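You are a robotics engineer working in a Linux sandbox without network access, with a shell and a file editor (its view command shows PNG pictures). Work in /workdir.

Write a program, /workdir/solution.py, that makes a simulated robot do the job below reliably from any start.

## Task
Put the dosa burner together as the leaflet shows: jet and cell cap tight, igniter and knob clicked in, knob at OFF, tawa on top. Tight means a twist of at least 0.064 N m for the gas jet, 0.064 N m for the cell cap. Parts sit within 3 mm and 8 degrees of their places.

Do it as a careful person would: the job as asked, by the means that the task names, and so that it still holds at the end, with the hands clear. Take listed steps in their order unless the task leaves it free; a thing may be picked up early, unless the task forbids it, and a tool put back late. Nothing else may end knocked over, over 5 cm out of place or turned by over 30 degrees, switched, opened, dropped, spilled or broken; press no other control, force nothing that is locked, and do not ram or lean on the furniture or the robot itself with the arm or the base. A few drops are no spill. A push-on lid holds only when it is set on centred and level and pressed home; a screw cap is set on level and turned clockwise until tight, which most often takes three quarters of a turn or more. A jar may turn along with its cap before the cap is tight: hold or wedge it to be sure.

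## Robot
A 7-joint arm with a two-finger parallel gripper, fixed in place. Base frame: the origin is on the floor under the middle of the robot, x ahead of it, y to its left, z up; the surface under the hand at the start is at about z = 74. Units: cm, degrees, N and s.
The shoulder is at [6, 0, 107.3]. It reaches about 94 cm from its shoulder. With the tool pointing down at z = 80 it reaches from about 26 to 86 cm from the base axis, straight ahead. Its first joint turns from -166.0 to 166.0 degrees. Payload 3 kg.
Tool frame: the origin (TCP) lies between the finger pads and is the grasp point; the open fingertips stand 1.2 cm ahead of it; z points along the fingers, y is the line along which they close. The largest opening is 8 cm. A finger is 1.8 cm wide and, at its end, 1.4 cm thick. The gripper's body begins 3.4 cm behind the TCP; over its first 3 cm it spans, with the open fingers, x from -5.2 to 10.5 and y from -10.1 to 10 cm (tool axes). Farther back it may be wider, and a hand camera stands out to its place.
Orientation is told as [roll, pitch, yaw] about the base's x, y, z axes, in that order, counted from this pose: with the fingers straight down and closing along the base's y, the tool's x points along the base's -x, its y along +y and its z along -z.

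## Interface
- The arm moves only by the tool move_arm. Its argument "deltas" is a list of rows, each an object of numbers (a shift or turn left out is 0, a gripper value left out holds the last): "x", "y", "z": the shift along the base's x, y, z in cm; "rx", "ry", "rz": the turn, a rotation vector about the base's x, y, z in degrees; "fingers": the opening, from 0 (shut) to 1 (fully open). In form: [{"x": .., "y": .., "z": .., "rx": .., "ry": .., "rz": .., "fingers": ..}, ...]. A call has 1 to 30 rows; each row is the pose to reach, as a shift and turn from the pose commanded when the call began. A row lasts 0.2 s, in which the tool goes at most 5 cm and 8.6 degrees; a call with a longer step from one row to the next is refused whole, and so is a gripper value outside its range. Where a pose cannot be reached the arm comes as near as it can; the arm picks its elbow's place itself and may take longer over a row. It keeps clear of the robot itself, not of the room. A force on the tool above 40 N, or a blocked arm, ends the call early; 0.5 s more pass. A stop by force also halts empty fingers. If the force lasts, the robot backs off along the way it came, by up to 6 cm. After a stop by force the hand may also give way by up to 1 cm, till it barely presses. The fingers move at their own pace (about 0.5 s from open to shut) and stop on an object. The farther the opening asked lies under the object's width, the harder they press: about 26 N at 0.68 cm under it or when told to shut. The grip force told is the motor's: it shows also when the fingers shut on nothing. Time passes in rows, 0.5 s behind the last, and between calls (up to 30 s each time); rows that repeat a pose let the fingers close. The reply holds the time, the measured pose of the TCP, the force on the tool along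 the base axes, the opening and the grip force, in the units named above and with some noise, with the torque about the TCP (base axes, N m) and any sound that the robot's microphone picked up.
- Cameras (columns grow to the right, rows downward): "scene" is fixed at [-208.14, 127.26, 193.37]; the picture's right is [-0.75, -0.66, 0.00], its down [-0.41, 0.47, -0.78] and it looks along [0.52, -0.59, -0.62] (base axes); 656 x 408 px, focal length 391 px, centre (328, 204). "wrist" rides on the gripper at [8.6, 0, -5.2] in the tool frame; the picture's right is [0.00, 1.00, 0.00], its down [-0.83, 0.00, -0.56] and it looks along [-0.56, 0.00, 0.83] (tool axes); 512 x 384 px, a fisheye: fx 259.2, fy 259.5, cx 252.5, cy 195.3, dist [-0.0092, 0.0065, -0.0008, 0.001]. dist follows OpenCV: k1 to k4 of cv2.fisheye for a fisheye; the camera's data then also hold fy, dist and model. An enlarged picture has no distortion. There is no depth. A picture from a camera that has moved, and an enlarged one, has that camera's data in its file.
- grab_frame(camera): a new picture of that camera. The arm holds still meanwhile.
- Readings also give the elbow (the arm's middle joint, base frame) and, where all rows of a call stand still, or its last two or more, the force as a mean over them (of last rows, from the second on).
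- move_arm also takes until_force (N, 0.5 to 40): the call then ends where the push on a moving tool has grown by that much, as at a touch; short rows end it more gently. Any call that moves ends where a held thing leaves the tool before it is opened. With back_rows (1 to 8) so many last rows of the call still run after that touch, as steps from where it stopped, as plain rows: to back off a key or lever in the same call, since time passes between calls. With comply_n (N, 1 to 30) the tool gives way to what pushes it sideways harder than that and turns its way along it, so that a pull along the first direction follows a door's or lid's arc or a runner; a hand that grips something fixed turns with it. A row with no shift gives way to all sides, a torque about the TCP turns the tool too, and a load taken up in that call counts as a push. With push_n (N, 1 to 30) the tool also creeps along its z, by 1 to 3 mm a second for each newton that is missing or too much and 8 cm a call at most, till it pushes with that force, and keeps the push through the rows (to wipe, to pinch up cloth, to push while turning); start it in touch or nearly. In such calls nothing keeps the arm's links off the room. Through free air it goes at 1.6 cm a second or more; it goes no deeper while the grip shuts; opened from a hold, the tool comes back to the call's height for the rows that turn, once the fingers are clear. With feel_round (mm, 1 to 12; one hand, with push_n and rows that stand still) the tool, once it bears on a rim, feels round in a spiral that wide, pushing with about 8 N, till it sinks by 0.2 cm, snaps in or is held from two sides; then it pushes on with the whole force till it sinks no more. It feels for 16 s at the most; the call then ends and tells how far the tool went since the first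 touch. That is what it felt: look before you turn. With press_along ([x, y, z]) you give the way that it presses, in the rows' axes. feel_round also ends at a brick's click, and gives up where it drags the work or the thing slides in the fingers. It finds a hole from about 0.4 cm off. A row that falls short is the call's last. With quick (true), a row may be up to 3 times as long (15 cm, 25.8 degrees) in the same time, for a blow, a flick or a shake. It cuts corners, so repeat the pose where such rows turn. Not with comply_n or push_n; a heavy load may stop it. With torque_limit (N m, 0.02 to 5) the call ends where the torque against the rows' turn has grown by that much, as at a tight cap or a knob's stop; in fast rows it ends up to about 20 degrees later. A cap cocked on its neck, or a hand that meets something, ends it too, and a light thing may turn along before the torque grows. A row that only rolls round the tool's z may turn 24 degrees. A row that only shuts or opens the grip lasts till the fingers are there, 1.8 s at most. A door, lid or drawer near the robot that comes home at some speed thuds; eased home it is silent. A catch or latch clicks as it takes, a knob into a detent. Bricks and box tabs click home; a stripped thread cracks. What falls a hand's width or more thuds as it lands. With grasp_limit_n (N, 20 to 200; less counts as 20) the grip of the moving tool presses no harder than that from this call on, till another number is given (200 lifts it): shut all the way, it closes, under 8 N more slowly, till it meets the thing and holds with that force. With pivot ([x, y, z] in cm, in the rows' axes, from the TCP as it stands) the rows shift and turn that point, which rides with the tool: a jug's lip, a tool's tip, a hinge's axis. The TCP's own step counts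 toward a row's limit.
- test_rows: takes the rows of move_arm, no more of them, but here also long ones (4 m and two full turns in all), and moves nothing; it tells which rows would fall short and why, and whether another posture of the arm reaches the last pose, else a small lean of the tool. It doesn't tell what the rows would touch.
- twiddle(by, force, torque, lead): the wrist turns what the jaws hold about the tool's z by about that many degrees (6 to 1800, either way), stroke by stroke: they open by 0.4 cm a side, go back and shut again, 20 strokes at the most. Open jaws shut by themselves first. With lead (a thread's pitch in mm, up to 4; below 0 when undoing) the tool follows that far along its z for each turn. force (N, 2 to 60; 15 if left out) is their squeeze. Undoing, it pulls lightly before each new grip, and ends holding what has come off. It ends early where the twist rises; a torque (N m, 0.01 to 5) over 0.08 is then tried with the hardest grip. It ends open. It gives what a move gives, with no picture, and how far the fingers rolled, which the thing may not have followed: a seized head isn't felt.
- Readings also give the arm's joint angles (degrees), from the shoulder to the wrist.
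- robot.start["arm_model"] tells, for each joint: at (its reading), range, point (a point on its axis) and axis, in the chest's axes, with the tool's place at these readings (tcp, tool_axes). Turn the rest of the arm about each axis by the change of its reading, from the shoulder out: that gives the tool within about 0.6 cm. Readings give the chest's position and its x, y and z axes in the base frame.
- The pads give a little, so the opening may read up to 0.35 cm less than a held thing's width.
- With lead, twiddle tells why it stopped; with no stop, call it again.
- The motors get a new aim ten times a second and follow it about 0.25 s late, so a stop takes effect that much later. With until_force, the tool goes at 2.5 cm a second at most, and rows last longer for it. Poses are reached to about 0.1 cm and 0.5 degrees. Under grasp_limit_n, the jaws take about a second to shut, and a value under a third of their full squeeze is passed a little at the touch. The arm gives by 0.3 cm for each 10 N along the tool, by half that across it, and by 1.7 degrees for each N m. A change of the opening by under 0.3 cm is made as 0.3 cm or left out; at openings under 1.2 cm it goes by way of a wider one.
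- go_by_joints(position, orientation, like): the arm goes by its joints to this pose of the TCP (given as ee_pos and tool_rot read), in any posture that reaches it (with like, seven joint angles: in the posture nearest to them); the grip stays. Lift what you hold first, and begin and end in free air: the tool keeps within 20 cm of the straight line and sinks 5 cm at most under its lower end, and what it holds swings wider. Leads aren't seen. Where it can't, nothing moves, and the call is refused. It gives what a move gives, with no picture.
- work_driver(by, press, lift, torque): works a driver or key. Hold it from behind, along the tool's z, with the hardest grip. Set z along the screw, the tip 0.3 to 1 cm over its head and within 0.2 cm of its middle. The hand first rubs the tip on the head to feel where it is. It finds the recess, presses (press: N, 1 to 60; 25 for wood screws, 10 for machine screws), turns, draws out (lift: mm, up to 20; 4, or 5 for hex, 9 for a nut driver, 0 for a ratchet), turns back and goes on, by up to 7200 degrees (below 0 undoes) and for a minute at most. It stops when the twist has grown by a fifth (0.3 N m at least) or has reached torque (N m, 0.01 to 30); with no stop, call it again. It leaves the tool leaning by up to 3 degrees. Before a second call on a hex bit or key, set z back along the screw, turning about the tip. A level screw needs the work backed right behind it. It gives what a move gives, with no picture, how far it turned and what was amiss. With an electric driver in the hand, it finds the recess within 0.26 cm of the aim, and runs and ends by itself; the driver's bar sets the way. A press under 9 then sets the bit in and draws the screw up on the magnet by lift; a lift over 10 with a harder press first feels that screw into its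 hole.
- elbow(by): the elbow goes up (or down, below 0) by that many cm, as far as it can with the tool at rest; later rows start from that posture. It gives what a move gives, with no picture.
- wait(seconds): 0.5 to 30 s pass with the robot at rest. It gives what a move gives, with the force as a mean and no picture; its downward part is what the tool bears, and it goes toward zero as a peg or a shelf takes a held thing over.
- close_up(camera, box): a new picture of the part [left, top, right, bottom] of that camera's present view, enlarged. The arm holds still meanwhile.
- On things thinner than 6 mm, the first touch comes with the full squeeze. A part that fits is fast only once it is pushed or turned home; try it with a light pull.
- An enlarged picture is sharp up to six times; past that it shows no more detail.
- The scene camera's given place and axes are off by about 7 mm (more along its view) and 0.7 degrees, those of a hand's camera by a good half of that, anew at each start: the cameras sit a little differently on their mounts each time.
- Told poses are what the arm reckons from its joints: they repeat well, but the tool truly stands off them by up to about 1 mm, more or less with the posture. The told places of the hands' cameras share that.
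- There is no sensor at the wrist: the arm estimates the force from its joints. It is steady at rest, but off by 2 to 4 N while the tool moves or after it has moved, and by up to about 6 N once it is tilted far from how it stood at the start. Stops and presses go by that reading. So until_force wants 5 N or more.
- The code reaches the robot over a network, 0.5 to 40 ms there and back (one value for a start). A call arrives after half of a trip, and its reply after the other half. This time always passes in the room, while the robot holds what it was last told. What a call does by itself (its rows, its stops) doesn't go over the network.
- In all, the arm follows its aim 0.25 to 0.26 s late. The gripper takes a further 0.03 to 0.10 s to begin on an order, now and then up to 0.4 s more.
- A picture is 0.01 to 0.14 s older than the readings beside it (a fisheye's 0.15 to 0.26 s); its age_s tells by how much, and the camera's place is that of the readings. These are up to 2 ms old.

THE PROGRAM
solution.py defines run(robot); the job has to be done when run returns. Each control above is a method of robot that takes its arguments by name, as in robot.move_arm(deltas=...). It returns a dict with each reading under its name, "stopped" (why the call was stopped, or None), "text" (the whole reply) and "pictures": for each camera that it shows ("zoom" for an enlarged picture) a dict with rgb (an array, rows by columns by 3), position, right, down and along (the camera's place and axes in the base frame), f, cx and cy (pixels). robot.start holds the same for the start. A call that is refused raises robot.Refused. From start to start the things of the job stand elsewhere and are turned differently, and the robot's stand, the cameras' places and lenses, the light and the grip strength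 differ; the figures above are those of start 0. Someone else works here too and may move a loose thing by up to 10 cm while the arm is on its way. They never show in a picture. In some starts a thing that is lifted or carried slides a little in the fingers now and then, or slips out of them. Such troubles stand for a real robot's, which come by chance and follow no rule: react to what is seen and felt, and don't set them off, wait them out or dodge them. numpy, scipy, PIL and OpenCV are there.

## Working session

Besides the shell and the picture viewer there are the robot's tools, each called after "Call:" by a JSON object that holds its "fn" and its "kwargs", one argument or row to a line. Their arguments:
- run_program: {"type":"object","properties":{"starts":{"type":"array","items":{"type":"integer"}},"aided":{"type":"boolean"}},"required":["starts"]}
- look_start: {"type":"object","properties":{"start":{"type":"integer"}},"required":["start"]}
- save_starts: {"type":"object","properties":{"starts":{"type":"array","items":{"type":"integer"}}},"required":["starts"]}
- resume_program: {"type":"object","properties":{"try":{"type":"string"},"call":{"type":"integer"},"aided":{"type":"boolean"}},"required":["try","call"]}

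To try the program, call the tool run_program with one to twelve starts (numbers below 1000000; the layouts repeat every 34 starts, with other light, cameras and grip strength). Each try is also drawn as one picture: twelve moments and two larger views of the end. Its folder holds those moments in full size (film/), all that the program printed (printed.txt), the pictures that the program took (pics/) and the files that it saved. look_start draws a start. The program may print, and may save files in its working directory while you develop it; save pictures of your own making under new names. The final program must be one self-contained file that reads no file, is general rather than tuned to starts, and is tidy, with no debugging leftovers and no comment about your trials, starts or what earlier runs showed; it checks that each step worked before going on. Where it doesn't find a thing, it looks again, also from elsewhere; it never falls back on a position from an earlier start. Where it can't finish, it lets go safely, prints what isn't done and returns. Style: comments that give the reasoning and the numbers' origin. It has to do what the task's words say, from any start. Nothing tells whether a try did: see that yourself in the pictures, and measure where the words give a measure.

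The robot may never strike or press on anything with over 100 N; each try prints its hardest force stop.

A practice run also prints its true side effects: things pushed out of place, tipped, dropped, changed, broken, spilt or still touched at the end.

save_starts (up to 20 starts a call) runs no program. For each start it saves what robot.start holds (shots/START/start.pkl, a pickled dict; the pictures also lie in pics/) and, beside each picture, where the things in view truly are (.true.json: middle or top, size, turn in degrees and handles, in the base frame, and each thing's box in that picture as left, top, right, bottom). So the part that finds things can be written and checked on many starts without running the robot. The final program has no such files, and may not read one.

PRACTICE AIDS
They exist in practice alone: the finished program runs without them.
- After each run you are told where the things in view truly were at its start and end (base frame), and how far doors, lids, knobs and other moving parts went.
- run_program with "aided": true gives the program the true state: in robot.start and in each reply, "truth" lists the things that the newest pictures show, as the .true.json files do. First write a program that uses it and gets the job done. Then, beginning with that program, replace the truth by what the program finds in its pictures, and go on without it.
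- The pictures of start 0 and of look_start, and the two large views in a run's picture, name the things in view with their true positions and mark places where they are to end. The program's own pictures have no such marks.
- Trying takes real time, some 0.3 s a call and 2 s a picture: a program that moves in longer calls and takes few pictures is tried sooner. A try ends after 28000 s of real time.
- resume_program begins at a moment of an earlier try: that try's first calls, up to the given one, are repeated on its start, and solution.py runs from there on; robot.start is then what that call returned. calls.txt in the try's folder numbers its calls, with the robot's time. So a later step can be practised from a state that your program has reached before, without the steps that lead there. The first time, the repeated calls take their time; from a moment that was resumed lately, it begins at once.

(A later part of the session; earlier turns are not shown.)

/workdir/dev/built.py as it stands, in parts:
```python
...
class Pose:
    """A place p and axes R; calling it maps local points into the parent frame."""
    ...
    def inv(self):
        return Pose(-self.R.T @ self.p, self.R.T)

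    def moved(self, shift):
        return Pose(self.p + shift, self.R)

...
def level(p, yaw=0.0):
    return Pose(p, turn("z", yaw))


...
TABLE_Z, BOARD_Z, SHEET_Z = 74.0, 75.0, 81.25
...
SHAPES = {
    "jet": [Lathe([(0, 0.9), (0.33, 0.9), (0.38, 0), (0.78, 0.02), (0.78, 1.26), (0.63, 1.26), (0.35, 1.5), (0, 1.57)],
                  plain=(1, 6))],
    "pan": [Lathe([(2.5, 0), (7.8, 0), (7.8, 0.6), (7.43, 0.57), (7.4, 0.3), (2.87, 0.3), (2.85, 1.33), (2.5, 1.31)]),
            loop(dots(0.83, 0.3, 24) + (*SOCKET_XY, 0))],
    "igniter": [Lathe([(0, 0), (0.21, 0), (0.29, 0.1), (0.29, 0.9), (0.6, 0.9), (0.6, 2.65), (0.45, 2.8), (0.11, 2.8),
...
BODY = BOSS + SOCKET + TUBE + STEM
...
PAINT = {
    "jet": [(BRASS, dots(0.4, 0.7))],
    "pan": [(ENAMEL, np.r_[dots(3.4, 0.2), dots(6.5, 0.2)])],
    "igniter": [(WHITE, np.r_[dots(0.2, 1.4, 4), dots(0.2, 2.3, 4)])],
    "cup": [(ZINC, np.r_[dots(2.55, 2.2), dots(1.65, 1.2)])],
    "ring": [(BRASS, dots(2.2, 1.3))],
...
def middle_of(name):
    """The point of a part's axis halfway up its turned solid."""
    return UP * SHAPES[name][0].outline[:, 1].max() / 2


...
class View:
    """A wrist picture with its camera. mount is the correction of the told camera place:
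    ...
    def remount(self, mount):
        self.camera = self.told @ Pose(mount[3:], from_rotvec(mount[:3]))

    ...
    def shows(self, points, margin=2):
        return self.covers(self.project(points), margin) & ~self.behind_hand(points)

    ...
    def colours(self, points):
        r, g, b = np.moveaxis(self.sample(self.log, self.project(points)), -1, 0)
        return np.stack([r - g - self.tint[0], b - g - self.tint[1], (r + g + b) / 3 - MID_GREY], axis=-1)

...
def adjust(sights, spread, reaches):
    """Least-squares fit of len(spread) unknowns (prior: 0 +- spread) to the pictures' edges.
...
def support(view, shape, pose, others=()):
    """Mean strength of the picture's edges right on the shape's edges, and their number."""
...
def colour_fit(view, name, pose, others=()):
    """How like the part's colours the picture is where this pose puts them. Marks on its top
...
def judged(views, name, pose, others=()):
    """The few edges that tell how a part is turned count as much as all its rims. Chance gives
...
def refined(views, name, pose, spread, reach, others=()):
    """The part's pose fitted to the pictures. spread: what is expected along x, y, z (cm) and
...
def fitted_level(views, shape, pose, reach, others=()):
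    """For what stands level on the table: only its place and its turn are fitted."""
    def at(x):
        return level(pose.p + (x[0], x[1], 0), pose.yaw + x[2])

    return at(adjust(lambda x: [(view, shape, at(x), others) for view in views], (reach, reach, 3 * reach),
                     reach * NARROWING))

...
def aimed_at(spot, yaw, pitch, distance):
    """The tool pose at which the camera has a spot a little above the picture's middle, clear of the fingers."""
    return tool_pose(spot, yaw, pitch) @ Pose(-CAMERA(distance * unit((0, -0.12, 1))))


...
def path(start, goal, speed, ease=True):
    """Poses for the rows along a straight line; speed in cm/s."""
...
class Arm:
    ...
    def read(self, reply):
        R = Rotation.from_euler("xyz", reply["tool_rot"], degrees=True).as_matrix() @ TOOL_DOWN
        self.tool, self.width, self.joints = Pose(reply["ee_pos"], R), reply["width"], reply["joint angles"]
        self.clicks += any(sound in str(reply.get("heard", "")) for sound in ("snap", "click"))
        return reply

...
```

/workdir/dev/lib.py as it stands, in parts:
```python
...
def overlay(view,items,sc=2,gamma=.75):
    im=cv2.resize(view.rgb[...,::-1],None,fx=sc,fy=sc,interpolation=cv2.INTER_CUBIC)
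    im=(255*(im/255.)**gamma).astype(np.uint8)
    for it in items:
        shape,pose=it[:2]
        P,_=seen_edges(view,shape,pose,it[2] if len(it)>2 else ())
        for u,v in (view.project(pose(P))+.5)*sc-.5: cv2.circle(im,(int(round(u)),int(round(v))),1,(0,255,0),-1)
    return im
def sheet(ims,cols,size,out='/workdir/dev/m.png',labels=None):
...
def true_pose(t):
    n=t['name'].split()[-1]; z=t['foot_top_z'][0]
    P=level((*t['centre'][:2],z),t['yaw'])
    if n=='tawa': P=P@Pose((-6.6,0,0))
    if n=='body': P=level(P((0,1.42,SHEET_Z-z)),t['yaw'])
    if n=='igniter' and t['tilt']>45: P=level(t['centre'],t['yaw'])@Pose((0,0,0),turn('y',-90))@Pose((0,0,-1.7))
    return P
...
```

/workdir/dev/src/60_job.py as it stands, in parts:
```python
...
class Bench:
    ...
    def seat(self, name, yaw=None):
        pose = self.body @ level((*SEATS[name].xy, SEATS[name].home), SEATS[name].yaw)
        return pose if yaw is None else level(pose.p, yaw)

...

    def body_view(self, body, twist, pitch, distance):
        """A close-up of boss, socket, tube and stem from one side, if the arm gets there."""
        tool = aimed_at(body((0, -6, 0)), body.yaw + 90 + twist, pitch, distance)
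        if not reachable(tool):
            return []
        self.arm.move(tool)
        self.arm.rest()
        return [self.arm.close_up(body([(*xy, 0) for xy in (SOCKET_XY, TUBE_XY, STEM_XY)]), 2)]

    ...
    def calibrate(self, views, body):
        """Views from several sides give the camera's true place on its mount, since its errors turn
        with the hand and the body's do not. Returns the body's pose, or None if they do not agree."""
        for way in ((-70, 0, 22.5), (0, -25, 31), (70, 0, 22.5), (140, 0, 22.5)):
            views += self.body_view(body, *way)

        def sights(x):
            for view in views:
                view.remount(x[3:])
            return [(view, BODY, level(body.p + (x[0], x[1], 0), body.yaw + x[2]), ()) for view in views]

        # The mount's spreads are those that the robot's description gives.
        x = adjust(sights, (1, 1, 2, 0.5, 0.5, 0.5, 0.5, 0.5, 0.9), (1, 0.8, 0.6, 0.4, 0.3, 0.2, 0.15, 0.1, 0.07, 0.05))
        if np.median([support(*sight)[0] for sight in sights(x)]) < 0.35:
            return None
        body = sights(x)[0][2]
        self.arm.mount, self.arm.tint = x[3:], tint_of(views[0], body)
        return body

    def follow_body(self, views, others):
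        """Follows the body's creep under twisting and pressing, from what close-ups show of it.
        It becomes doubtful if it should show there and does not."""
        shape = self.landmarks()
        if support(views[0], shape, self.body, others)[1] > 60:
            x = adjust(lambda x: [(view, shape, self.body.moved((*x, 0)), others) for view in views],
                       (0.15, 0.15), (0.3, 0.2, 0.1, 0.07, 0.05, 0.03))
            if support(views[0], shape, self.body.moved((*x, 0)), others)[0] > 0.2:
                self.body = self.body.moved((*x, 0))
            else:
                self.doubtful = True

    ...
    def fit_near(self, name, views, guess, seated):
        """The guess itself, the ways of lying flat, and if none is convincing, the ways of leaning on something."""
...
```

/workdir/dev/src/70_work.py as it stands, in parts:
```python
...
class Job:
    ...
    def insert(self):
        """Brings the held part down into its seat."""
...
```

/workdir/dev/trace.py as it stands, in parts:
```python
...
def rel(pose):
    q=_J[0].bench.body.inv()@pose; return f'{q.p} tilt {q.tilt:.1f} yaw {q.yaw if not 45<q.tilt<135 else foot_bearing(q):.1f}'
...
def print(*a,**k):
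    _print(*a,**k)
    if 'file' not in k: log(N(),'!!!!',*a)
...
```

Call:
{"fn": "run_program", "kwargs": {
  "starts": [5,8,0,33,2],
  "aided": true
}}

```text
start 5: the program ran to its end; ended at 66 s after 56 calls; force stops 0; side effects: none; picture: runs/029_start5/film.png
truly, at the start (base frame, cm): steel burner body middle [54.4, 36.8, 78.7], turned -42.0 degrees; drip pan middle [23.0, 59.3, 75.7], turned -37.0 degrees; burner cup middle [45.3, 55.6, 76.3], turned -45.0 degrees; flame ring middle [39.2, 49.5, 75.8], turned -45.0 degrees; burner top middle [32.3, 39.9, 75.7], turned -19.0 degrees; round pan stand middle [39.7, 71.6, 78.0], turned -45.0 degrees; igniter cell middle [80.0, 10.6, 77.5], turned -46.0 degrees; black iron tawa middle [78.6, 22.4, 77.4], turned -136.0 degrees; gas jet middle [36.2, 56.6, 75.7], turned 92.0 degrees; spark igniter middle [49.6, 64.2, 75.6], turned 52.0 degrees; gas knob middle [74.2, 5.9, 76.2], turned -46.0 degrees; cell cap middle [63.2, 18.7, 75.9], turned -46.0 degrees; parts board middle [78.1, 22.0, 75.1], turned -46.0 degrees
truly, at the end (base frame, cm): steel burner body middle [54.4, 36.8, 78.7], turned -42.0 degrees; drip pan middle [23.0, 59.3, 75.7], turned -37.0 degrees; burner cup middle [45.3, 55.6, 76.3], turned -45.0 degrees; flame ring middle [39.2, 49.5, 75.8], turned -45.0 degrees; burner top middle [32.3, 39.9, 75.7], turned -19.0 degrees; round pan stand middle [39.7, 71.6, 78.0], turned -45.0 degrees; igniter cell middle [80.0, 10.6, 77.5], turned -46.0 degrees; black iron tawa middle [78.6, 22.4, 77.4], turned -136.0 degrees; gas jet middle [36.2, 56.6, 75.7], turned 92.0 degrees; spark igniter middle [49.6, 64.2, 75.6], turned 52.0 degrees; gas knob middle [74.2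, 5.9, 76.2], turned -46.0 degrees; cell cap middle [63.2, 18.7, 75.9], turned -46.0 degrees; parts board middle [78.1, 22.0, 75.1], turned -46.0 degrees; parts board middle [36.8, 61.5, 75.1], turned -45.0 degrees

start 8: the program ran to its end; ended at 67 s after 56 calls; force stops 0; side effects: none; picture: runs/029_start8/film.png
truly, at the start (base frame, cm): steel burner body middle [46.5, 36.7, 78.7], turned -46.0 degrees; drip pan middle [11.6, 54.9, 75.7], turned -113.0 degrees; burner cup middle [35.2, 52.0, 76.3], turned -44.0 degrees; flame ring middle [25.5, 44.9, 75.8], turned 66.0 degrees; burner top middle [20.2, 39.0, 75.7], turned -178.0 degrees; round pan stand middle [29.3, 67.9, 78.0], turned -44.0 degrees; igniter cell middle [69.2, 4.6, 77.5], turned -45.0 degrees; black iron tawa middle [67.4, 16.3, 77.4], turned -135.0 degrees; gas knob middle [63.5, -0.3, 76.2], turned -45.0 degrees; cell cap middle [52.2, 12.2, 75.9], turned -45.0 degrees; parts board middle [67.0, 15.9, 75.1], turned -45.0 degrees
truly, at the end (base frame, cm): steel burner body middle [46.5, 36.7, 78.7], turned -46.0 degrees; drip pan middle [11.6, 54.9, 75.7], turned -113.0 degrees; burner cup middle [35.2, 52.0, 76.3], turned -44.0 degrees; flame ring middle [25.5, 44.9, 75.8], turned 66.0 degrees; burner top middle [20.2, 39.0, 75.7], turned -178.0 degrees; round pan stand middle [29.3, 67.9, 78.0], turned -44.0 degrees; black iron tawa middle [67.4, 16.3, 77.4], turned -135.0 degrees; gas jet middle [30.0, 53.8, 75.7], turned -44.0 degrees; gas knob middle [63.5, -0.3, 76.2], turned -45.0 degrees; cell cap middle [52.2, 12.2, 75.9], turned -45.0 degrees; parts board middle [67.0, 15.9, 75.1], turned -45.0 degrees; parts board middle [26.6, 57.8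, 75.1], turned -44.0 degrees; dosa burner leaflet middle [87.2, 43.7, 87.3], turned -39.0 degrees

start 0: the program ran to its end; ended at 67 s after 56 calls; force stops 0; side effects: none; picture: runs/029_start0/film.png
truly, at the start (base frame, cm): steel burner body middle [49.6, 39.7, 78.7], turned -45.0 degrees; drip pan middle [14.9, 59.9, 75.7], turned -131.0 degrees; burner cup middle [38.5, 57.0, 76.3], turned -46.0 degrees; flame ring middle [32.4, 51.0, 75.8], turned -46.0 degrees; burner top middle [29.7, 43.3, 75.7], turned 43.0 degrees; round pan stand middle [33.2, 73.1, 78.0], turned -46.0 degrees; igniter cell middle [74.2, 8.6, 77.5], turned -40.0 degrees; black iron tawa middle [71.5, 20.2, 77.4], turned -130.0 degrees; gas jet middle [29.1, 55.0, 75.7], turned -41.0 degrees; spark igniter middle [44.4, 67.2, 75.6], turned 65.0 degrees; gas knob middle [68.9, 3.3, 76.2], turned -40.0 degrees; cell cap middle [56.6, 14.9, 75.9], turned -40.0 degrees; parts board middle [71.1, 19.7, 75.1], turned -40.0 degrees
truly, at the end (base frame, cm): steel burner body middle [49.6, 39.7, 78.7], turned -45.0 degrees; drip pan middle [14.9, 59.9, 75.7], turned -131.0 degrees; burner cup middle [38.5, 57.0, 76.3], turned -46.0 degrees; flame ring middle [32.4, 51.0, 75.8], turned -46.0 degrees; burner top middle [29.7, 43.3, 75.7], turned 43.0 degrees; round pan stand middle [33.2, 73.1, 78.0], turned -46.0 degrees; black iron tawa middle [71.5, 20.2, 77.4], turned -130.0 degrees; gas jet middle [29.1, 55.0, 75.7], turned -41.0 degrees; spark igniter middle [44.4, 67.2, 75.6], turned 65.0 degrees; gas knob middle [68.9, 3.3, 76.2], turned -40.0 degrees; cell cap middle [56.6, 14.9, 75.9], turned -40.0 degrees; parts board middle [71.1, 19.7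, 75.1], turned -40.0 degrees; parts board middle [30.1, 63.1, 75.1], turned -46.0 degrees

start 33: the program ran to its end; ended at 66 s after 56 calls; force stops 0; side effects: none; picture: runs/029_start33/film.png
truly, at the start (base frame, cm): steel burner body middle [68.1, 3.4, 78.7], turned -91.0 degrees; drip pan middle [55.8, 42.2, 75.7], turned 30.0 degrees; burner cup middle [71.3, 22.3, 76.3], turned -90.0 degrees; flame ring middle [62.7, 22.3, 75.8], turned -90.0 degrees; burner top middle [52.3, 24.6, 75.7], turned 62.0 degrees; round pan stand middle [78.7, 37.5, 78.0], turned -90.0 degrees; igniter cell middle [62.1, -32.9, 77.5], turned -89.0 degrees; black iron tawa middle [69.0, -23.3, 77.4], turned -179.0 degrees; gas jet middle [62.0, 29.0, 75.7], turned 149.0 degrees; gas knob middle [54.6, -32.4, 76.2], turned -89.0 degrees; cell cap middle [55.3, -15.6, 75.9], turned -89.0 degrees
truly, at the end (base frame, cm): steel burner body middle [68.1, 3.4, 78.7], turned -91.0 degrees; drip pan middle [55.8, 42.2, 75.7], turned 30.0 degrees; burner cup middle [71.3, 22.3, 76.3], turned -90.0 degrees; flame ring middle [62.7, 22.3, 75.8], turned -90.0 degrees; burner top middle [52.3, 24.6, 75.7], turned 62.0 degrees; round pan stand middle [78.7, 37.5, 78.0], turned -90.0 degrees; igniter cell middle [62.1, -32.9, 77.5], turned -89.0 degrees; black iron tawa middle [69.0, -23.3, 77.4], turned -179.0 degrees; gas jet middle [62.0, 29.0, 75.7], turned 149.0 degrees; spark igniter middle [80.8, 25.7, 75.6], turned 162.0 degrees; gas knob middle [54.6, -32.4, 76.2], turned -89.0 degrees; cell cap middle [55.3, -15.6, 75.9], turned -89.0 degrees; parts board middle [68.4, -23.3, 75.1], turned -89.0 degrees; parts board middle [69.5, 32.5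, 75.1], turned -90.0 degrees

start 2: the program ran to its end; ended at 66 s after 56 calls; force stops 0; side effects: none; picture: runs/029_start2/film.png
truly, at the start (base frame, cm): steel burner body middle [42.2, 45.9, 78.7], turned -46.0 degrees; drip pan middle [10.6, 69.6, 75.7], turned -55.0 degrees; burner cup middle [29.4, 63.2, 76.3], turned -55.0 degrees; flame ring middle [22.3, 59.6, 75.8], turned 135.0 degrees; burner top middle [16.0, 53.5, 75.7], turned -55.0 degrees; round pan stand middle [26.8, 79.9, 78.0], turned -55.0 degrees; igniter cell middle [66.3, 18.7, 77.5], turned -45.0 degrees; black iron tawa middle [64.7, 30.5, 77.4], turned -135.0 degrees; gas jet middle [24.6, 66.0, 75.7], turned -55.0 degrees; spark igniter middle [35.6, 70.5, 75.6], turned 81.0 degrees; gas knob middle [60.5, 13.9, 76.2], turned -45.0 degrees; cell cap middle [49.4, 26.5, 75.9], turned -45.0 degrees; parts board middle [64.2, 30.1, 75.1], turned -45.0 degrees
truly, at the end (base frame, cm): steel burner body middle [42.2, 45.9, 78.7], turned -46.0 degrees; drip pan middle [10.6, 69.6, 75.7], turned -55.0 degrees; burner cup middle [29.4, 63.2, 76.3], turned -55.0 degrees; flame ring middle [22.3, 59.6, 75.8], turned 135.0 degrees; burner top middle [16.0, 53.5, 75.7], turned -55.0 degrees; round pan stand middle [26.8, 79.9, 78.0], turned -55.0 degrees; black iron tawa middle [64.7, 30.5, 77.4], turned -135.0 degrees; gas jet middle [24.6, 66.0, 75.7], turned -55.0 degrees; spark igniter middle [35.6, 70.5, 75.6], turned 81.0 degrees; gas knob middle [60.5, 13.9, 76.2], turned -45.0 degrees; cell cap middle [49.4, 26.5, 75.9], turned -45.0 degrees; parts board middle [64.2, 30.1, 75.1], turned -45.0 degrees; parts board middle [22.1, 70.5, 75.1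], turned -55.0 degrees
```

```bash
cd /workdir && cat > dev/t20.py <<'EOF'
import sys; sys.path.insert(0,'dev'); from lib import *
def cal(views,body,spread=(1,1,2,.5,.5,.5,.5,.5,.9),shape=BODY):
    def sights(x):
        for v in views: v.remount(x[3:])
        return [(v,shape,level(body.p+(x[0],x[1],0),body.yaw+x[2]),()) for v in views]
    x=adjust(sights,spread,(1,.8,.6,.4,.3,.2,.15,.1,.07,.05))
    return x,sights(x)
for s in (5,8,0,33,2):
    d=ld(f'runs/029_start{s}/cal.pkl'); B=Pose(*d['body'])
    V=[View(v['pic'],np.zeros(6),Pose(*v['tool']),v['width']) for v in d['views']]; W=[v['way'] for v in d['views']]
    print('start',s,'true',d['truth']['body']['yaw'],d['truth']['body']['centre'],'n',len(V))
    sets={'all':W,'old':[(0,0,27,0,0),(-70,0,22.5,0,0),(0,-25,31,0,0),(70,0,22.5,0,0),(140,0,22.5,0,0)],
      'new':[(0,0,27,0,0),(0,0,24,0,-9),(0,0,24,0,9),(-70,0,22.5,0,0),(0,-25,31,0,0),(70,0,22.5,0,0),(140,0,22.5,0,0)],
      'new2':[(0,0,27,0,0),(0,0,24,0,-9),(0,0,24,0,9),(-70,0,22.5,0,0),(0,-25,31,0,0),(70,0,24,0,-8),(70,0,24,0,8),(140,0,22.5,0,0)],
      'shift':[(0,0,27,0,0),(0,0,24,0,-9),(0,0,24,0,9),(0,0,26,-7,0),(0,0,26,5,0)]}
    for k,ws in sets.items():
        x,S=cal([v for v,w in zip(V,W) if w in ws],B)
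        P=S[0][2]
        for v in V: v.remount(x[3:])
        print(f'{k:6s}',P((0,1.42*-1,0))[:2],f'{P.yaw:.2f}',x[3:],np.array([support(v,BODY,P)[0] for v in V]).round(2))
    x,S=cal(V,B); P=S[0][2]
    for v,w in zip(V,W):
        Q=P.inv()@fitted_level([v],BODY,P,.2); print('    ',w,Q.p[:2].round(2),round(Q.yaw,2),end=';')
    print()
EOF
python3 dev/t20.py
```

```text
start 5 true -42.0 [54.4, 36.8, 78.7] n 12
all    [54.414 36.815] -42.04 [ 0.058  0.428 -0.615 -0.279 -0.082 -0.371] [0.59 0.61 0.59 0.59 0.6  0.57 0.71 0.62 0.63 0.66 0.65 0.63]
old    [54.421 36.807] -42.08 [ 0.066  0.363 -0.6   -0.247 -0.074 -0.392] [0.6  0.56 0.59 0.57 0.58 0.57 0.72 0.61 0.64 0.63 0.65 0.63]
new    [54.421 36.81 ] -42.09 [ 0.042  0.384 -0.589 -0.261 -0.087 -0.377] [0.59 0.59 0.59 0.58 0.6  0.58 0.71 0.61 0.64 0.64 0.65 0.63]
new2   [54.413 36.812] -42.05 [ 0.047  0.439 -0.622 -0.283 -0.09  -0.368] [0.59 0.6  0.59 0.59 0.59 0.57 0.71 0.61 0.62 0.66 0.65 0.62]
shift  [54.904 37.122] -42.05 [ 0.085  0.441 -0.58  -0.448  0.396 -0.051] [0.6  0.62 0.58 0.59 0.6  0.16 0.43 0.31 0.16 0.17 0.16 0.16]
     (0, 0, 27, 0, 0) [ 0.   -0.03] 0.05;     (0, 0, 24, 0, -9) [-0.02 -0.01] 0.01;     (0, 0, 24, 0, 9) [0.   0.01] 0.0;     (0, 0, 26, -7, 0) [-0.01 -0.  ] 0.02;     (0, 0, 26, 5, 0) [-0.02  0.  ] 0.05;     (-70, 0, 22.5, 0, 0) [0.01 0.01] -0.06;     (0, -25, 31, 0, 0) [0.01 0.  ] -0.05;     (0, 20, 24, 0, 0) [-0.  0.] 0.03;     (70, 0, 22.5, 0, 0) [0.   0.01] 0.04;     (70, 0, 24, 0, -8) [-0.01 -0.01] 0.02;     (70, 0, 24, 0, 8) [0.   0.01] 0.02;     (140, 0, 22.5, 0, 0) [-0. -0.] 0.02;
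start 8 true -46.0 [46.5, 36.7, 78.7] n 12
all    [46.431 36.662] -45.78 [ 0.128  0.098 -0.511  0.238 -0.024 -0.174] [0.62 0.58 0.59 0.6  0.58 0.57 0.63 0.53 0.65 0.67 0.58 0.63]
old    [46.412 36.678] -45.48 [ 0.248  0.235 -0.789  0.199  0.033 -0.193] [0.6  0.59 0.58 0.53 0.46 0.57 0.68 0.52 0.66 0.58 0.42 0.63]
new    [46.423 36.673] -45.60 [ 0.164  0.205 -0.677  0.204 -0.006 -0.18 ] [0.61 0.61 0.61 0.56 0.5  0.56 0.67 0.52 0.65 0.62 0.49 0.63]
new2   [46.428 36.66 ] -45.71 [ 0.185  0.172 -0.567  0.209 -0.002 -0.164] [0.6  0.6  0.6  0.59 0.53 0.56 0.67 0.51 0.64 0.67 0.54 0.64]
shift  [46.75  36.223] -45.74 [ 0.041 -0.074 -0.605 -0.22  -0.121 -0.214] [0.63 0.61 0.6  0.59 0.6  0.17 0.54 0.51 0.19 0.2  0.22 0.16]
     (0, 0, 27, 0, 0) [-0.01 -0.01] 0.04;     (0, 0, 24, 0, -9) [-0.    0.03] -0.05;     (0, 0, 24, 0, 9) [ 0.01 -0.03] 0.02;     (0, 0, 26, -7, 0) [0.01 0.  ] 0.02;     (0, 0, 26, 5, 0) [-0.03 -0.01] 0.01;     (-70, 0, 22.5, 0, 0) [-0. -0.] -0.03;     (0, -25, 31, 0, 0) [0.02 0.02] -0.0;     (0, 20, 24, 0, 0) [-0.06 -0.02] -0.03;     (70, 0, 22.5, 0, 0) [0.   0.01] 0.01;     (70, 0, 24, 0, -8) [ 0.   -0.01] -0.03;     (70, 0, 24, 0, 8) [-0.03  0.03] -0.0;     (140, 0, 22.5, 0, 0) [ 0.02 -0.  ] 0.01;
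start 0 true -45.0 [49.6, 39.7, 78.7] n 12
all    [49.521 39.789] -44.84 [-0.264  0.011 -0.274  0.434 -0.059  0.966] [0.52 0.58 0.58 0.55 0.59 0.49 0.67 0.59 0.59 0.63 0.61 0.58]
old    [49.548 39.758] -45.26 [-0.335 -0.156  0.12   0.48  -0.087  0.976] [0.52 0.4  0.44 0.46 0.55 0.47 0.69 0.59 0.59 0.47 0.52 0.58]
new    [49.524 39.788] -44.82 [-0.294 -0.012 -0.303  0.44  -0.067  0.963] [0.51 0.58 0.57 0.54 0.58 0.5  0.68 0.59 0.59 0.62 0.59 0.57]
new2   [49.519 39.792] -44.85 [-0.313  0.004 -0.28   0.439 -0.079  0.962] [0.51 0.58 0.58 0.55 0.58 0.49 0.68 0.59 0.58 0.62 0.61 0.59]
shift  [49.96  39.844] -44.86 [-0.187  0.018 -0.284  0.171  0.263  1.155] [0.55 0.58 0.58 0.55 0.58 0.18 0.45 0.41 0.2  0.22 0.19 0.16]
     (0, 0, 27, 0, 0) [0.04 0.01] 0.01;     (0, 0, 24, 0, -9) [0.01 0.01] -0.03;     (0, 0, 24, 0, 9) [-0.01 -0.  ] -0.03;     (0, 0, 26, -7, 0) [0.01 0.01] -0.05;     (0, 0, 26, 5, 0) [-0.    0.01] 0.02;     (-70, 0, 22.5, 0, 0) [-0.01  0.04] -0.07;     (0, -25, 31, 0, 0) [-0.01 -0.01] 0.01;     (0, 20, 24, 0, 0) [ 0.02 -0.  ] -0.07;     (70, 0, 22.5, 0, 0) [ 0.01 -0.01] 0.04;     (70, 0, 24, 0, -8) [-0.01  0.  ] 0.05;     (70, 0, 24, 0, 8) [-0.    0.01] -0.01;     (140, 0, 22.5, 0, 0) [-0.02 -0.  ] 0.06;
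start 33 true -91.0 [68.1, 3.4, 78.7] n 12
all    [68.152  3.415] -90.61 [-0.197  0.157 -0.331 -0.357 -0.056 -0.801] [0.56 0.62 0.57 0.6  0.59 0.58 0.65 0.61 0.63 0.7  0.63 0.65]
old    [68.155  3.379] -90.97 [-0.359  0.051  0.004 -0.326 -0.122 -0.852] [0.53 0.46 0.56 0.48 0.54 0.54 0.73 0.56 0.63 0.55 0.49 0.66]
new    [68.153  3.408] -90.69 [-0.267  0.119 -0.267 -0.343 -0.089 -0.819] [0.56 0.61 0.59 0.58 0.58 0.57 0.68 0.6  0.64 0.68 0.59 0.65]
new2   [68.151  3.411] -90.61 [-0.232  0.153 -0.343 -0.357 -0.07  -0.805] [0.55 0.62 0.56 0.6  0.59 0.58 0.67 0.6  0.61 0.69 0.64 0.66]
shift  [68.339  3.831] -90.65 [-0.088  0.151 -0.277  0.062  0.141 -0.689] [0.58 0.63 0.58 0.6  0.59 0.21 0.5  0.5  0.19 0.19 0.21 0.14]
     (0, 0, 27, 0, 0) [0.01 0.02] 0.02;     (0, 0, 24, 0, -9) [-0.01 -0.  ] 0.03;     (0, 0, 24, 0, 9) [-0.    0.02] -0.0;     (0, 0, 26, -7, 0) [-0.   -0.01] 0.02;     (0, 0, 26, 5, 0) [-0.01 -0.  ] 0.05;     (-70, 0, 22.5, 0, 0) [-0.  0.] -0.1;     (0, -25, 31, 0, 0) [ 0.   -0.03] -0.03;     (0, 20, 24, 0, 0) [-0.02  0.02] 0.02;     (70, 0, 22.5, 0, 0) [-0.02  0.02] 0.03;     (70, 0, 24, 0, -8) [-0.01 -0.  ] 0.06;     (70, 0, 24, 0, 8) [0.02 0.  ] -0.03;     (140, 0, 22.5, 0, 0) [ 0.01 -0.01] -0.02;
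start 2 true -46.0 [42.2, 45.9, 78.7] n 12
all    [42.196 45.95 ] -46.40 [-0.109  0.294  0.42  -0.296  0.005  0.34 ] [0.58 0.57 0.56 0.57 0.58 0.53 0.65 0.59 0.61 0.63 0.56 0.59]
old    [42.176 45.954] -46.13 [-0.112  0.306  0.145 -0.287  0.004  0.325] [0.57 0.55 0.45 0.54 0.56 0.52 0.67 0.59 0.59 0.57 0.41 0.6 ]
new    [42.192 45.94 ] -46.38 [-0.101  0.233  0.382 -0.271  0.004  0.33 ] [0.57 0.58 0.56 0.57 0.57 0.53 0.66 0.59 0.6  0.61 0.51 0.6 ]
new2   [42.198 45.949] -46.43 [-0.17   0.274  0.429 -0.286 -0.023  0.333] [0.57 0.57 0.56 0.56 0.57 0.53 0.66 0.58 0.6  0.63 0.57 0.6 ]
shift  [42.086 46.091] -46.39 [-0.027  0.234  0.386 -0.094  0.057  0.35 ] [0.58 0.58 0.56 0.57 0.57 0.3  0.62 0.6  0.26 0.28 0.29 0.21]
     (0, 0, 27, 0, 0) [-0.01  0.  ] 0.03;     (0, 0, 24, 0, -9) [-0.01  0.01] 0.02;     (0, 0, 24, 0, 9) [-0.02  0.  ] -0.0;     (0, 0, 26, -7, 0) [-0. -0.] -0.02;     (0, 0, 26, 5, 0) [0.01 0.  ] 0.03;     (-70, 0, 22.5, 0, 0) [0.01 0.  ] -0.08;     (0, -25, 31, 0, 0) [ 0.01 -0.02] -0.04;     (0, 20, 24, 0, 0) [-0.01 -0.02] 0.01;     (70, 0, 22.5, 0, 0) [-0.   -0.01] 0.06;     (70, 0, 24, 0, -8) [0.   0.01] 0.04;     (70, 0, 24, 0, 8) [-0.    0.04] 0.0;     (140, 0, 22.5, 0, 0) [-0.01 -0.02] 0.05;
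```

```bash
cd /workdir && python3 - <<'EOF'
import re
p='dev/src/60_job.py'; s=open(p).read()
s=s.replace('''    def body_view(self, body, twist, pitch, distance):
        """A close-up of boss, socket, tube and stem from one side, if the arm gets there."""
        tool = aimed_at(body((0, -6, 0)), body.yaw + 90 + twist, pitch, distance)
''','''    def body_view(self, body, twist, pitch, distance, aside=0):
        """A close-up of boss, socket, tube and stem from one side, if the arm gets there."""
        tool = aimed_at(body((0, -6, 0)), body.yaw + 90 + twist, pitch, distance) @ Pose((0, aside, 0))
''')
s=s.replace('''        """Views from several sides give the camera's true place on its mount, since its errors turn
        with the hand and the body's do not. Returns the body's pose, or None if they do not agree."""
        for way in ((-70, 0, 22.5), (0, -25, 31), (70, 0, 22.5), (140, 0, 22.5)):
            views += self.body_view(body, *way)
''','''        """Views from several sides give the camera's true place on its mount, since its errors turn
        with the hand and the body's do not. Only sidesteps tell a twisted camera from a turned body.
        Returns the body's pose, or None if the views do not agree."""
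        views += self.body_view(body, 0, 20, 24) + self.body_view(body, 0, -25, 31)
        for twist, aside in product((-70, 0, 70, 140), (-8, 8)):
            views += self.body_view(body, twist, 0, 24, aside)
''')
s=s.replace('''            x = adjust(lambda x: [(view, shape, self.body.moved((*x, 0)), others) for view in views],
                       (0.15, 0.15), (0.3, 0.2, 0.1, 0.07, 0.05, 0.03))
            if support(views[0], shape, self.body.moved((*x, 0)), others)[0] > 0.2:
                self.body = self.body.moved((*x, 0))
            else:
''','''            body = fitted_level(views, shape, self.body, 0.25, others)
            if support(views[0], shape, body, others)[0] > 0.2:
                self.body = body
            else:
''')
open(p,'w').write(s)
EOF
cat > dev/t21.py <<'EOF'
import sys,glob,time; sys.path.insert(0,'dev'); from lib import *
CAL={5:([0.058,0.428,-0.615,-0.279,-0.082,-0.371],(54.414,36.815),-42.04),8:([0.128,0.098,-0.511,0.238,-0.024,-0.174],(46.431,36.662),-45.78),0:([-0.264,0.011,-0.274,0.434,-0.059,0.966],(49.521,39.789),-44.84)}
def load(s,f):
    vs,b,d=ldd(f); m,c,y=CAL[s]
    for v in vs: v.remount(np.array(m))
    b.body=level(level((*c,SHEET_Z),y)((0,1.42,0)),y)
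    return vs,b,d
if __name__=='__main__':
  for s in map(int,sys.argv[1:]):
    for f in sorted(glob.glob(f'runs/028_start{s}/d*_exam_*.pkl')):
        vs,b,d=load(s,f); name=d['name']; g=d['pose']; t=time.time()
        seated=np.linalg.norm(g(middle_of(name))-b.seat(name)(middle_of(name)))<1.2
        B=b.body
        if seated: b.follow_body(vs,[(SHAPES[name],g)])
        fit=b.fit_near(name,vs,g,seated); T=d['truth'].get(name)
        mid=fit.pose(middle_of(name)); tp=true_pose(T)
        print(s,f[-20:-4].split('_')[0][-4:],name,rel(b,fit.pose),f'm {fit.merit:.2f}','err',(mid[:2]-tp(middle_of(name))[:2]).round(2),'body',B.inv()(b.body.p)[:2].round(2),round(b.body.yaw-B.yaw,2),f'{time.time()-t:.0f}s',flush=True)
EOF
(python3 dev/t21.py 5 > dev/o5.txt &  python3 dev/t21.py 8 > dev/o8.txt; wait); cat dev/o5.txt dev/o8.txt
```

```text
5 d033 jet [-26.75   1.03  -6.28] tilt 0.7 yaw 42.0 m 0.37 err [-0.   -0.06] body [0. 0.] 0.0 4s
5 d062 jet [-0.02 -0.02  1.6 ] tilt 1.8 yaw 41.9 m 0.45 err [-0.06 -0.06] body [0.01 0.01] 0.19 1s
5 d069 pan [-38.39  -5.75  -6.24] tilt 0.3 yaw 5.7 m 0.49 err [0.01 0.01] body [0. 0.] 0.0 1s
5 d098 pan [ 0.04  0.03 -0.02] tilt 0.1 yaw 2.1 m 0.37 err [ 0.02 -0.04] body [0.01 0.  ] -0.16 2s
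5 105 igniter [-22.22  17.4   -5.63] tilt 90.0 yaw 93.4 m 0.61 err [ 0.05 -0.06] body [0. 0.] 0.0 1s
5 131 igniter [ -0.51 -10.66   0.62] tilt 90.3 yaw 99.4 m 0.61 err [-0.07 -0.04] body [0. 0.] 0.0 1s
5 168 igniter [-0.04  4.34  0.15] tilt 0.3 yaw 111.5 m 0.56 err [ 0.08 -0.  ] body [0.03 0.01] -0.09 1s
5 184 igniter [-0.    4.26  0.14] tilt 0.1 yaw 111.2 m 0.55 err [ 0.04 -0.05] body [0.02 0.03] 0.2 1s
5 d191 cup [-19.34   6.42  -6.36] tilt 0.4 yaw 42.1 m 0.59 err [-0.01 -0.01] body [0. 0.] 0.0 3s
5 d219 cup [-0.01  0.01  0.51] tilt 0.2 yaw 96.3 m 0.65 err [ 0.01 -0.02] body [0.04 0.03] 0.18 3s
5 d226 ring [-19.8   -2.18  -6.29] tilt 0.6 yaw 162.0 m 0.40 err [-0.  0.] body [0. 0.] 0.0 14s
5 d254 ring [0.02 0.04 2.46] tilt 0.9 yaw 41.8 m 0.46 err [ 0.03 -0.03] body [0.02 0.02] 0.27 3s
5 d261 top [-18.51 -13.89  -6.22] tilt 0.2 yaw 42.1 m 0.48 err [0.02 0.05] body [0. 0.] 0.0 1s
5 d289 top [-0.    0.02  3.59] tilt 0.2 yaw 41.9 m 0.56 err [-0.05 -0.08] body [0.03 0.07] 0.11 2s
5 d296 cell [36.59 -3.75 -6.21] tilt 0.1 yaw 42.0 m 0.56 err [ 0.02 -0.02] body [0. 0.] 0.0 1s
5 d326 cell [ -7.24 -12.38  -3.65] tilt 0.6 yaw 42.0 m 0.45 err [-0.06  0.02] body [0.01 0.02] 0.0 1s
5 d333 cap [18.69 -9.01 -6.28] tilt 0.4 yaw 42.9 m 0.46 err [ 0.02 -0.03] body [0. 0.] 0.0 1s
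5 d364 cap [ -0.12 -12.32  -0.12] tilt 0.8 yaw 163.1 m 0.43 err [ 0.03 -0.  ] body [0. 0.] 0.0 1s
5 d393 cap [ -7.17 -12.39  -0.04] tilt 0.9 yaw 41.6 m 0.39 err [-0.04 -0.02] body [0. 0.] 0.0 1s
5 d400 knob [ 35.36 -11.2   -6.18] tilt 1.1 yaw -4.1 m 0.50 err [-0.07 -0.03] body [0. 0.] 0.0 2s
5 d429 knob [  7.22 -12.37   0.38] tilt 1.8 yaw -1.4 m 0.52 err [-0.05 -0.05] body [0. 0.] 0.0 4s
5 d447 knob [  7.23 -12.37   0.25] tilt 1.9 yaw -1.5 m 0.52 err [-0.04 -0.05] body [0. 0.] 0.0 4s
5 d454 stand [-34.16  14.55  -6.21] tilt 0.3 yaw 86.9 m 0.45 err [ 0.04 -0.05] body [0. 0.] 0.0 1s
5 d483 stand [-0.01 -0.07 -0.01] tilt 0.1 yaw 89.6 m 0.49 err [-0.03 -0.  ] body [0.06 0.02] -0.1 5s
5 d490 tawa [28.07 10.57 -6.24] tilt 0.6 yaw -93.7 m 0.49 err [-0.07 -0.06] body [0. 0.] 0.0 0s
5 d502 tawa [28.06 10.56 -6.22] tilt 0.5 yaw -93.8 m 0.48 err [-0.08 -0.06] body [0. 0.] 0.0 0s
5 d529 tawa [-0.1   0.07  5.95] tilt 0.4 yaw -39.7 m 0.50 err [-0.03  0.02] body [ 0.02 -0.01] 0.14 2s
8 d033 jet [-23.82  -1.32  -6.28] tilt 1.6 yaw 165.6 m 0.36 err [-0.12 -0.01] body [0. 0.] 0.0 4s
8 d061 jet [ -0.01 -12.3   -0.03] tilt 1.6 yaw 45.8 m 0.47 err [-0.1  -0.03] body [0. 0.] 0.0 1s
8 d090 jet [-0.01  0.01  1.54] tilt 1.3 yaw 45.8 m 0.47 err [-0.03  0.01] body [ 0.04 -0.01] 0.01 1s
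8 d097 pan [-37.33 -13.78  -6.28] tilt 0.5 yaw -67.9 m 0.47 err [-0.06 -0.1 ] body [0. 0.] 0.0 1s
8 d126 pan [-0.03  0.05 -0.06] tilt 0.3 yaw 1.4 m 0.39 err [-0.03 -0.05] body [ 0.04 -0.04] -0.05 1s
8 133 igniter [-17.21  10.87  -5.73] tilt 90.2 yaw -160.9 m 0.50 err [-0.05  0.01] body [0. 0.] 0.0 1s
8 163 igniter [ -0.41 -10.63   0.51] tilt 90.1 yaw 103.2 m 0.60 err [-0.07 -0.  ] body [0. 0.] 0.0 1s
8 201 igniter [-0.01  4.27  0.2 ] tilt 0.2 yaw 90.1 m 0.60 err [-0.08  0.05] body [-0.04  0.03] -0.53 1s
8 217 igniter [-0.    4.28  0.1 ] tilt 0.1 yaw 90.0 m 0.61 err [-0.07  0.04] body [-0.03  0.02] -0.52 1s
8 d224 cup [-18.92   1.19  -6.34] tilt 0.6 yaw 45.8 m 0.46 err [-0.1   0.05] body [0. 0.] 0.0 3s
8 d252 cup [ 0.03 -0.01  0.54] tilt 0.8 yaw -0.1 m 0.56 err [-0.1  -0.07] body [0.04 0.02] -0.34 3s
8 d259 ring [-20.5  -10.73  -6.25] tilt 0.3 yaw 165.8 m 0.40 err [-0.03 -0.03] body [0. 0.] 0.0 11s
8 d287 ring [-0.02  0.02  2.49] tilt 0.6 yaw -15.2 m 0.41 err [-0.04 -0.03] body [0.03 0.  ] -0.39 2s
8 d294 top [-19.89 -18.72  -6.18] tilt 0.5 yaw 165.8 m 0.47 err [-0.03 -0.15] body [0. 0.] 0.0 1s
8 d322 top [0.04 0.02 3.58] tilt 0.3 yaw -179.5 m 0.70 err [-0.03 -0.01] body [-0.05  0.03] -1.21 2s
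8 d329 cell [38.8  -7.39 -6.28] tilt 0.1 yaw 45.8 m 0.57 err [0.02 0.09] body [0. 0.] 0.0 1s
8 d360 cell [ -7.16 -12.4   -3.56] tilt 0.8 yaw 45.7 m 0.45 err [-0.02 -0.1 ] body [0.09 0.04] 0.13 1s
8 d380 cell [ -7.29 -12.48  -3.6 ] tilt 2.0 yaw 45.6 m 0.45 err [-0.08 -0.07] body [0.09 0.05] 0.12 1s
8 d400 cell [ -7.21 -12.36  -3.62] tilt 0.5 yaw 45.6 m 0.46 err [-0.12 -0.06] body [0.09 0.03] 0.14 1s
8 d420 cell [ -7.21 -12.45  -3.55] tilt 1.1 yaw 45.7 m 0.46 err [-0.16 -0.08] body [0.07 0.05] 0.09 1s
8 d448 cell [ -7.19 -12.32  -3.66] tilt 0.3 yaw 45.8 m 0.46 err [-0.12 -0.03] body [0.08 0.01] 0.03 1s
8 d455 cap [ 21.46 -14.32  -6.31] tilt 1.6 yaw 47.1 m 0.35 err [-0.06  0.06] body [0. 0.] 0.0 4s
8 d485 cap [ -7.06 -12.46   0.  ] tilt 1.3 yaw 45.4 m 0.35 err [-0.1  -0.06] body [0. 0.] 0.0 1s
8 d501 cap [ -7.31 -12.36  -0.08] tilt 0.5 yaw 46.6 m 0.37 err [-0.11 -0.03] body [0. 0.] 0.0 1s
8 d508 knob [ 38.22 -15.    -6.13] tilt 1.1 yaw 2.4 m 0.46 err [-0.15  0.09] body [0. 0.] 0.0 2s
8 d539 knob [  7.03 -12.46   0.24] tilt 2.1 yaw 0.4 m 0.51 err [-0.06  0.03] body [0. 0.] 0.0 4s
8 d558 knob [  7.05 -12.47   0.24] tilt 2.3 yaw -0.6 m 0.52 err [-0.06  0.02] body [0. 0.] 0.0 4s
8 d565 stand [-34.29   7.98  -6.28] tilt 0.1 yaw 91.7 m 0.50 err [-0.05 -0.11] body [0. 0.] 0.0 1s
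8 d594 stand [ 0.04  0.   -0.01] tilt 0.4 yaw 90.6 m 0.47 err [-0.1  -0.06] body [-0.14 -0.12] -0.18 5s
8 d601 tawa [29.07  6.05 -6.23] tilt 0.7 yaw -89.2 m 0.49 err [-0.    0.07] body [0. 0.] 0.0 0s
8 d628 tawa [-0.04 -0.16  5.96] tilt 0.5 yaw -39.1 m 0.54 err [-0.05  0.14] body [-0.12 -0.06] -0.28 2s
```

```bash
cd /workdir && python3 - <<'EOF'
p='dev/src/60_job.py'; s=open(p).read()
s=s.replace('''            body = fitted_level(views, shape, self.body, 0.25, others)
            if support(views[0], shape, body, others)[0] > 0.2:
                self.body = body
            else:
''','''            x = adjust(lambda x: [(view, shape, self.body.moved((*x, 0)), others) for view in views],
                       (0.15, 0.15), (0.4, 0.3, 0.2, 0.1, 0.07, 0.05, 0.03))
            if support(views[0], shape, self.body.moved((*x, 0)), others)[0] > 0.2:
                self.body = self.body.moved((*x, 0))
            else:
''')
open(p,'w').write(s)
EOF
cat > dev/t22.py <<'EOF'
import sys,glob,time; sys.path.insert(0,'dev'); from t21 import *
ims=[]
for s in (5,8,0):
    f=sorted(glob.glob(f'runs/028_start{s}/d*_look2_tawa.pkl'))[-1]; e=sorted(glob.glob(f'runs/028_start{s}/d*_exam_tawa.pkl'))[-2]
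    vs,b,d=load(s,f); ve,_,de=load(s,e); P=refined(ve+vs,'tawa',d['pose'],(.2,.2,.2,1,1,2),.3); v=vs[0]; S=SHAPES['tawa']
    print(s,support(v,S[:1],P,[(S[1:],P)]),support(v,S[1:],P,[(S[:1],P)]),colour_fit(v,'tawa',P),judged(vs,'tawa',P)[:2],v.rgb.shape)
    for c,p in PAINT['tawa']:
        q=P(p); q=q[v.shows(q)]; print('   ',c,len(q),v.colours(q).mean(0) if len(q) else '')
    ims+=[overlay(v,[(S,P)],1),overlay(ve[0],[(S,P)],1)]
sheet(ims[:4],2,700)
EOF
python3 dev/t22.py
```

```text
5 (0.540543455701741, 62) (0.521303291152723, 23) 0.39214021325406584 (0.2081622248218343, 1.557625473115081) (512, 512, 3)
    (0.05, 0, -0.4, 0.05, 0.4) 17 [ 0.08  -0.021 -0.458]
    (0.36, -0.22, -0.1, 0.08, 0.5) 4 [ 0.346 -0.218 -0.489]
    (0.05, 0, -0.4, 0.05, 0.4) 3 [ 0.273 -0.17  -0.619]
8 (0.6255018788383867, 62) (0.23478266183790233, 23) 0.42859486537683916 (0.16424580427707405, 1.1191265529053875) (512, 512, 3)
    (0.05, 0, -0.4, 0.05, 0.4) 16 [ 0.086 -0.008 -0.504]
    (0.36, -0.22, -0.1, 0.08, 0.5) 4 [ 0.416 -0.338 -0.326]
    (0.05, 0, -0.4, 0.05, 0.4) 3 [ 0.305 -0.23  -0.506]
0 (0.6054637575606192, 65) (0.5891620989223504, 23) 0.5403638767808698 (0.3227362772213335, 2.5206283931529168) (512, 512, 3)
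    (0.05, 0, -0.4, 0.05, 0.4) 16 [ 0.06  -0.016 -0.491]
    (0.36, -0.22, -0.1, 0.08, 0.5) 4 [ 0.33  -0.225 -0.565]
    (0.05, 0, -0.4, 0.05, 0.4) 3 [ 0.222 -0.16  -0.656]
```

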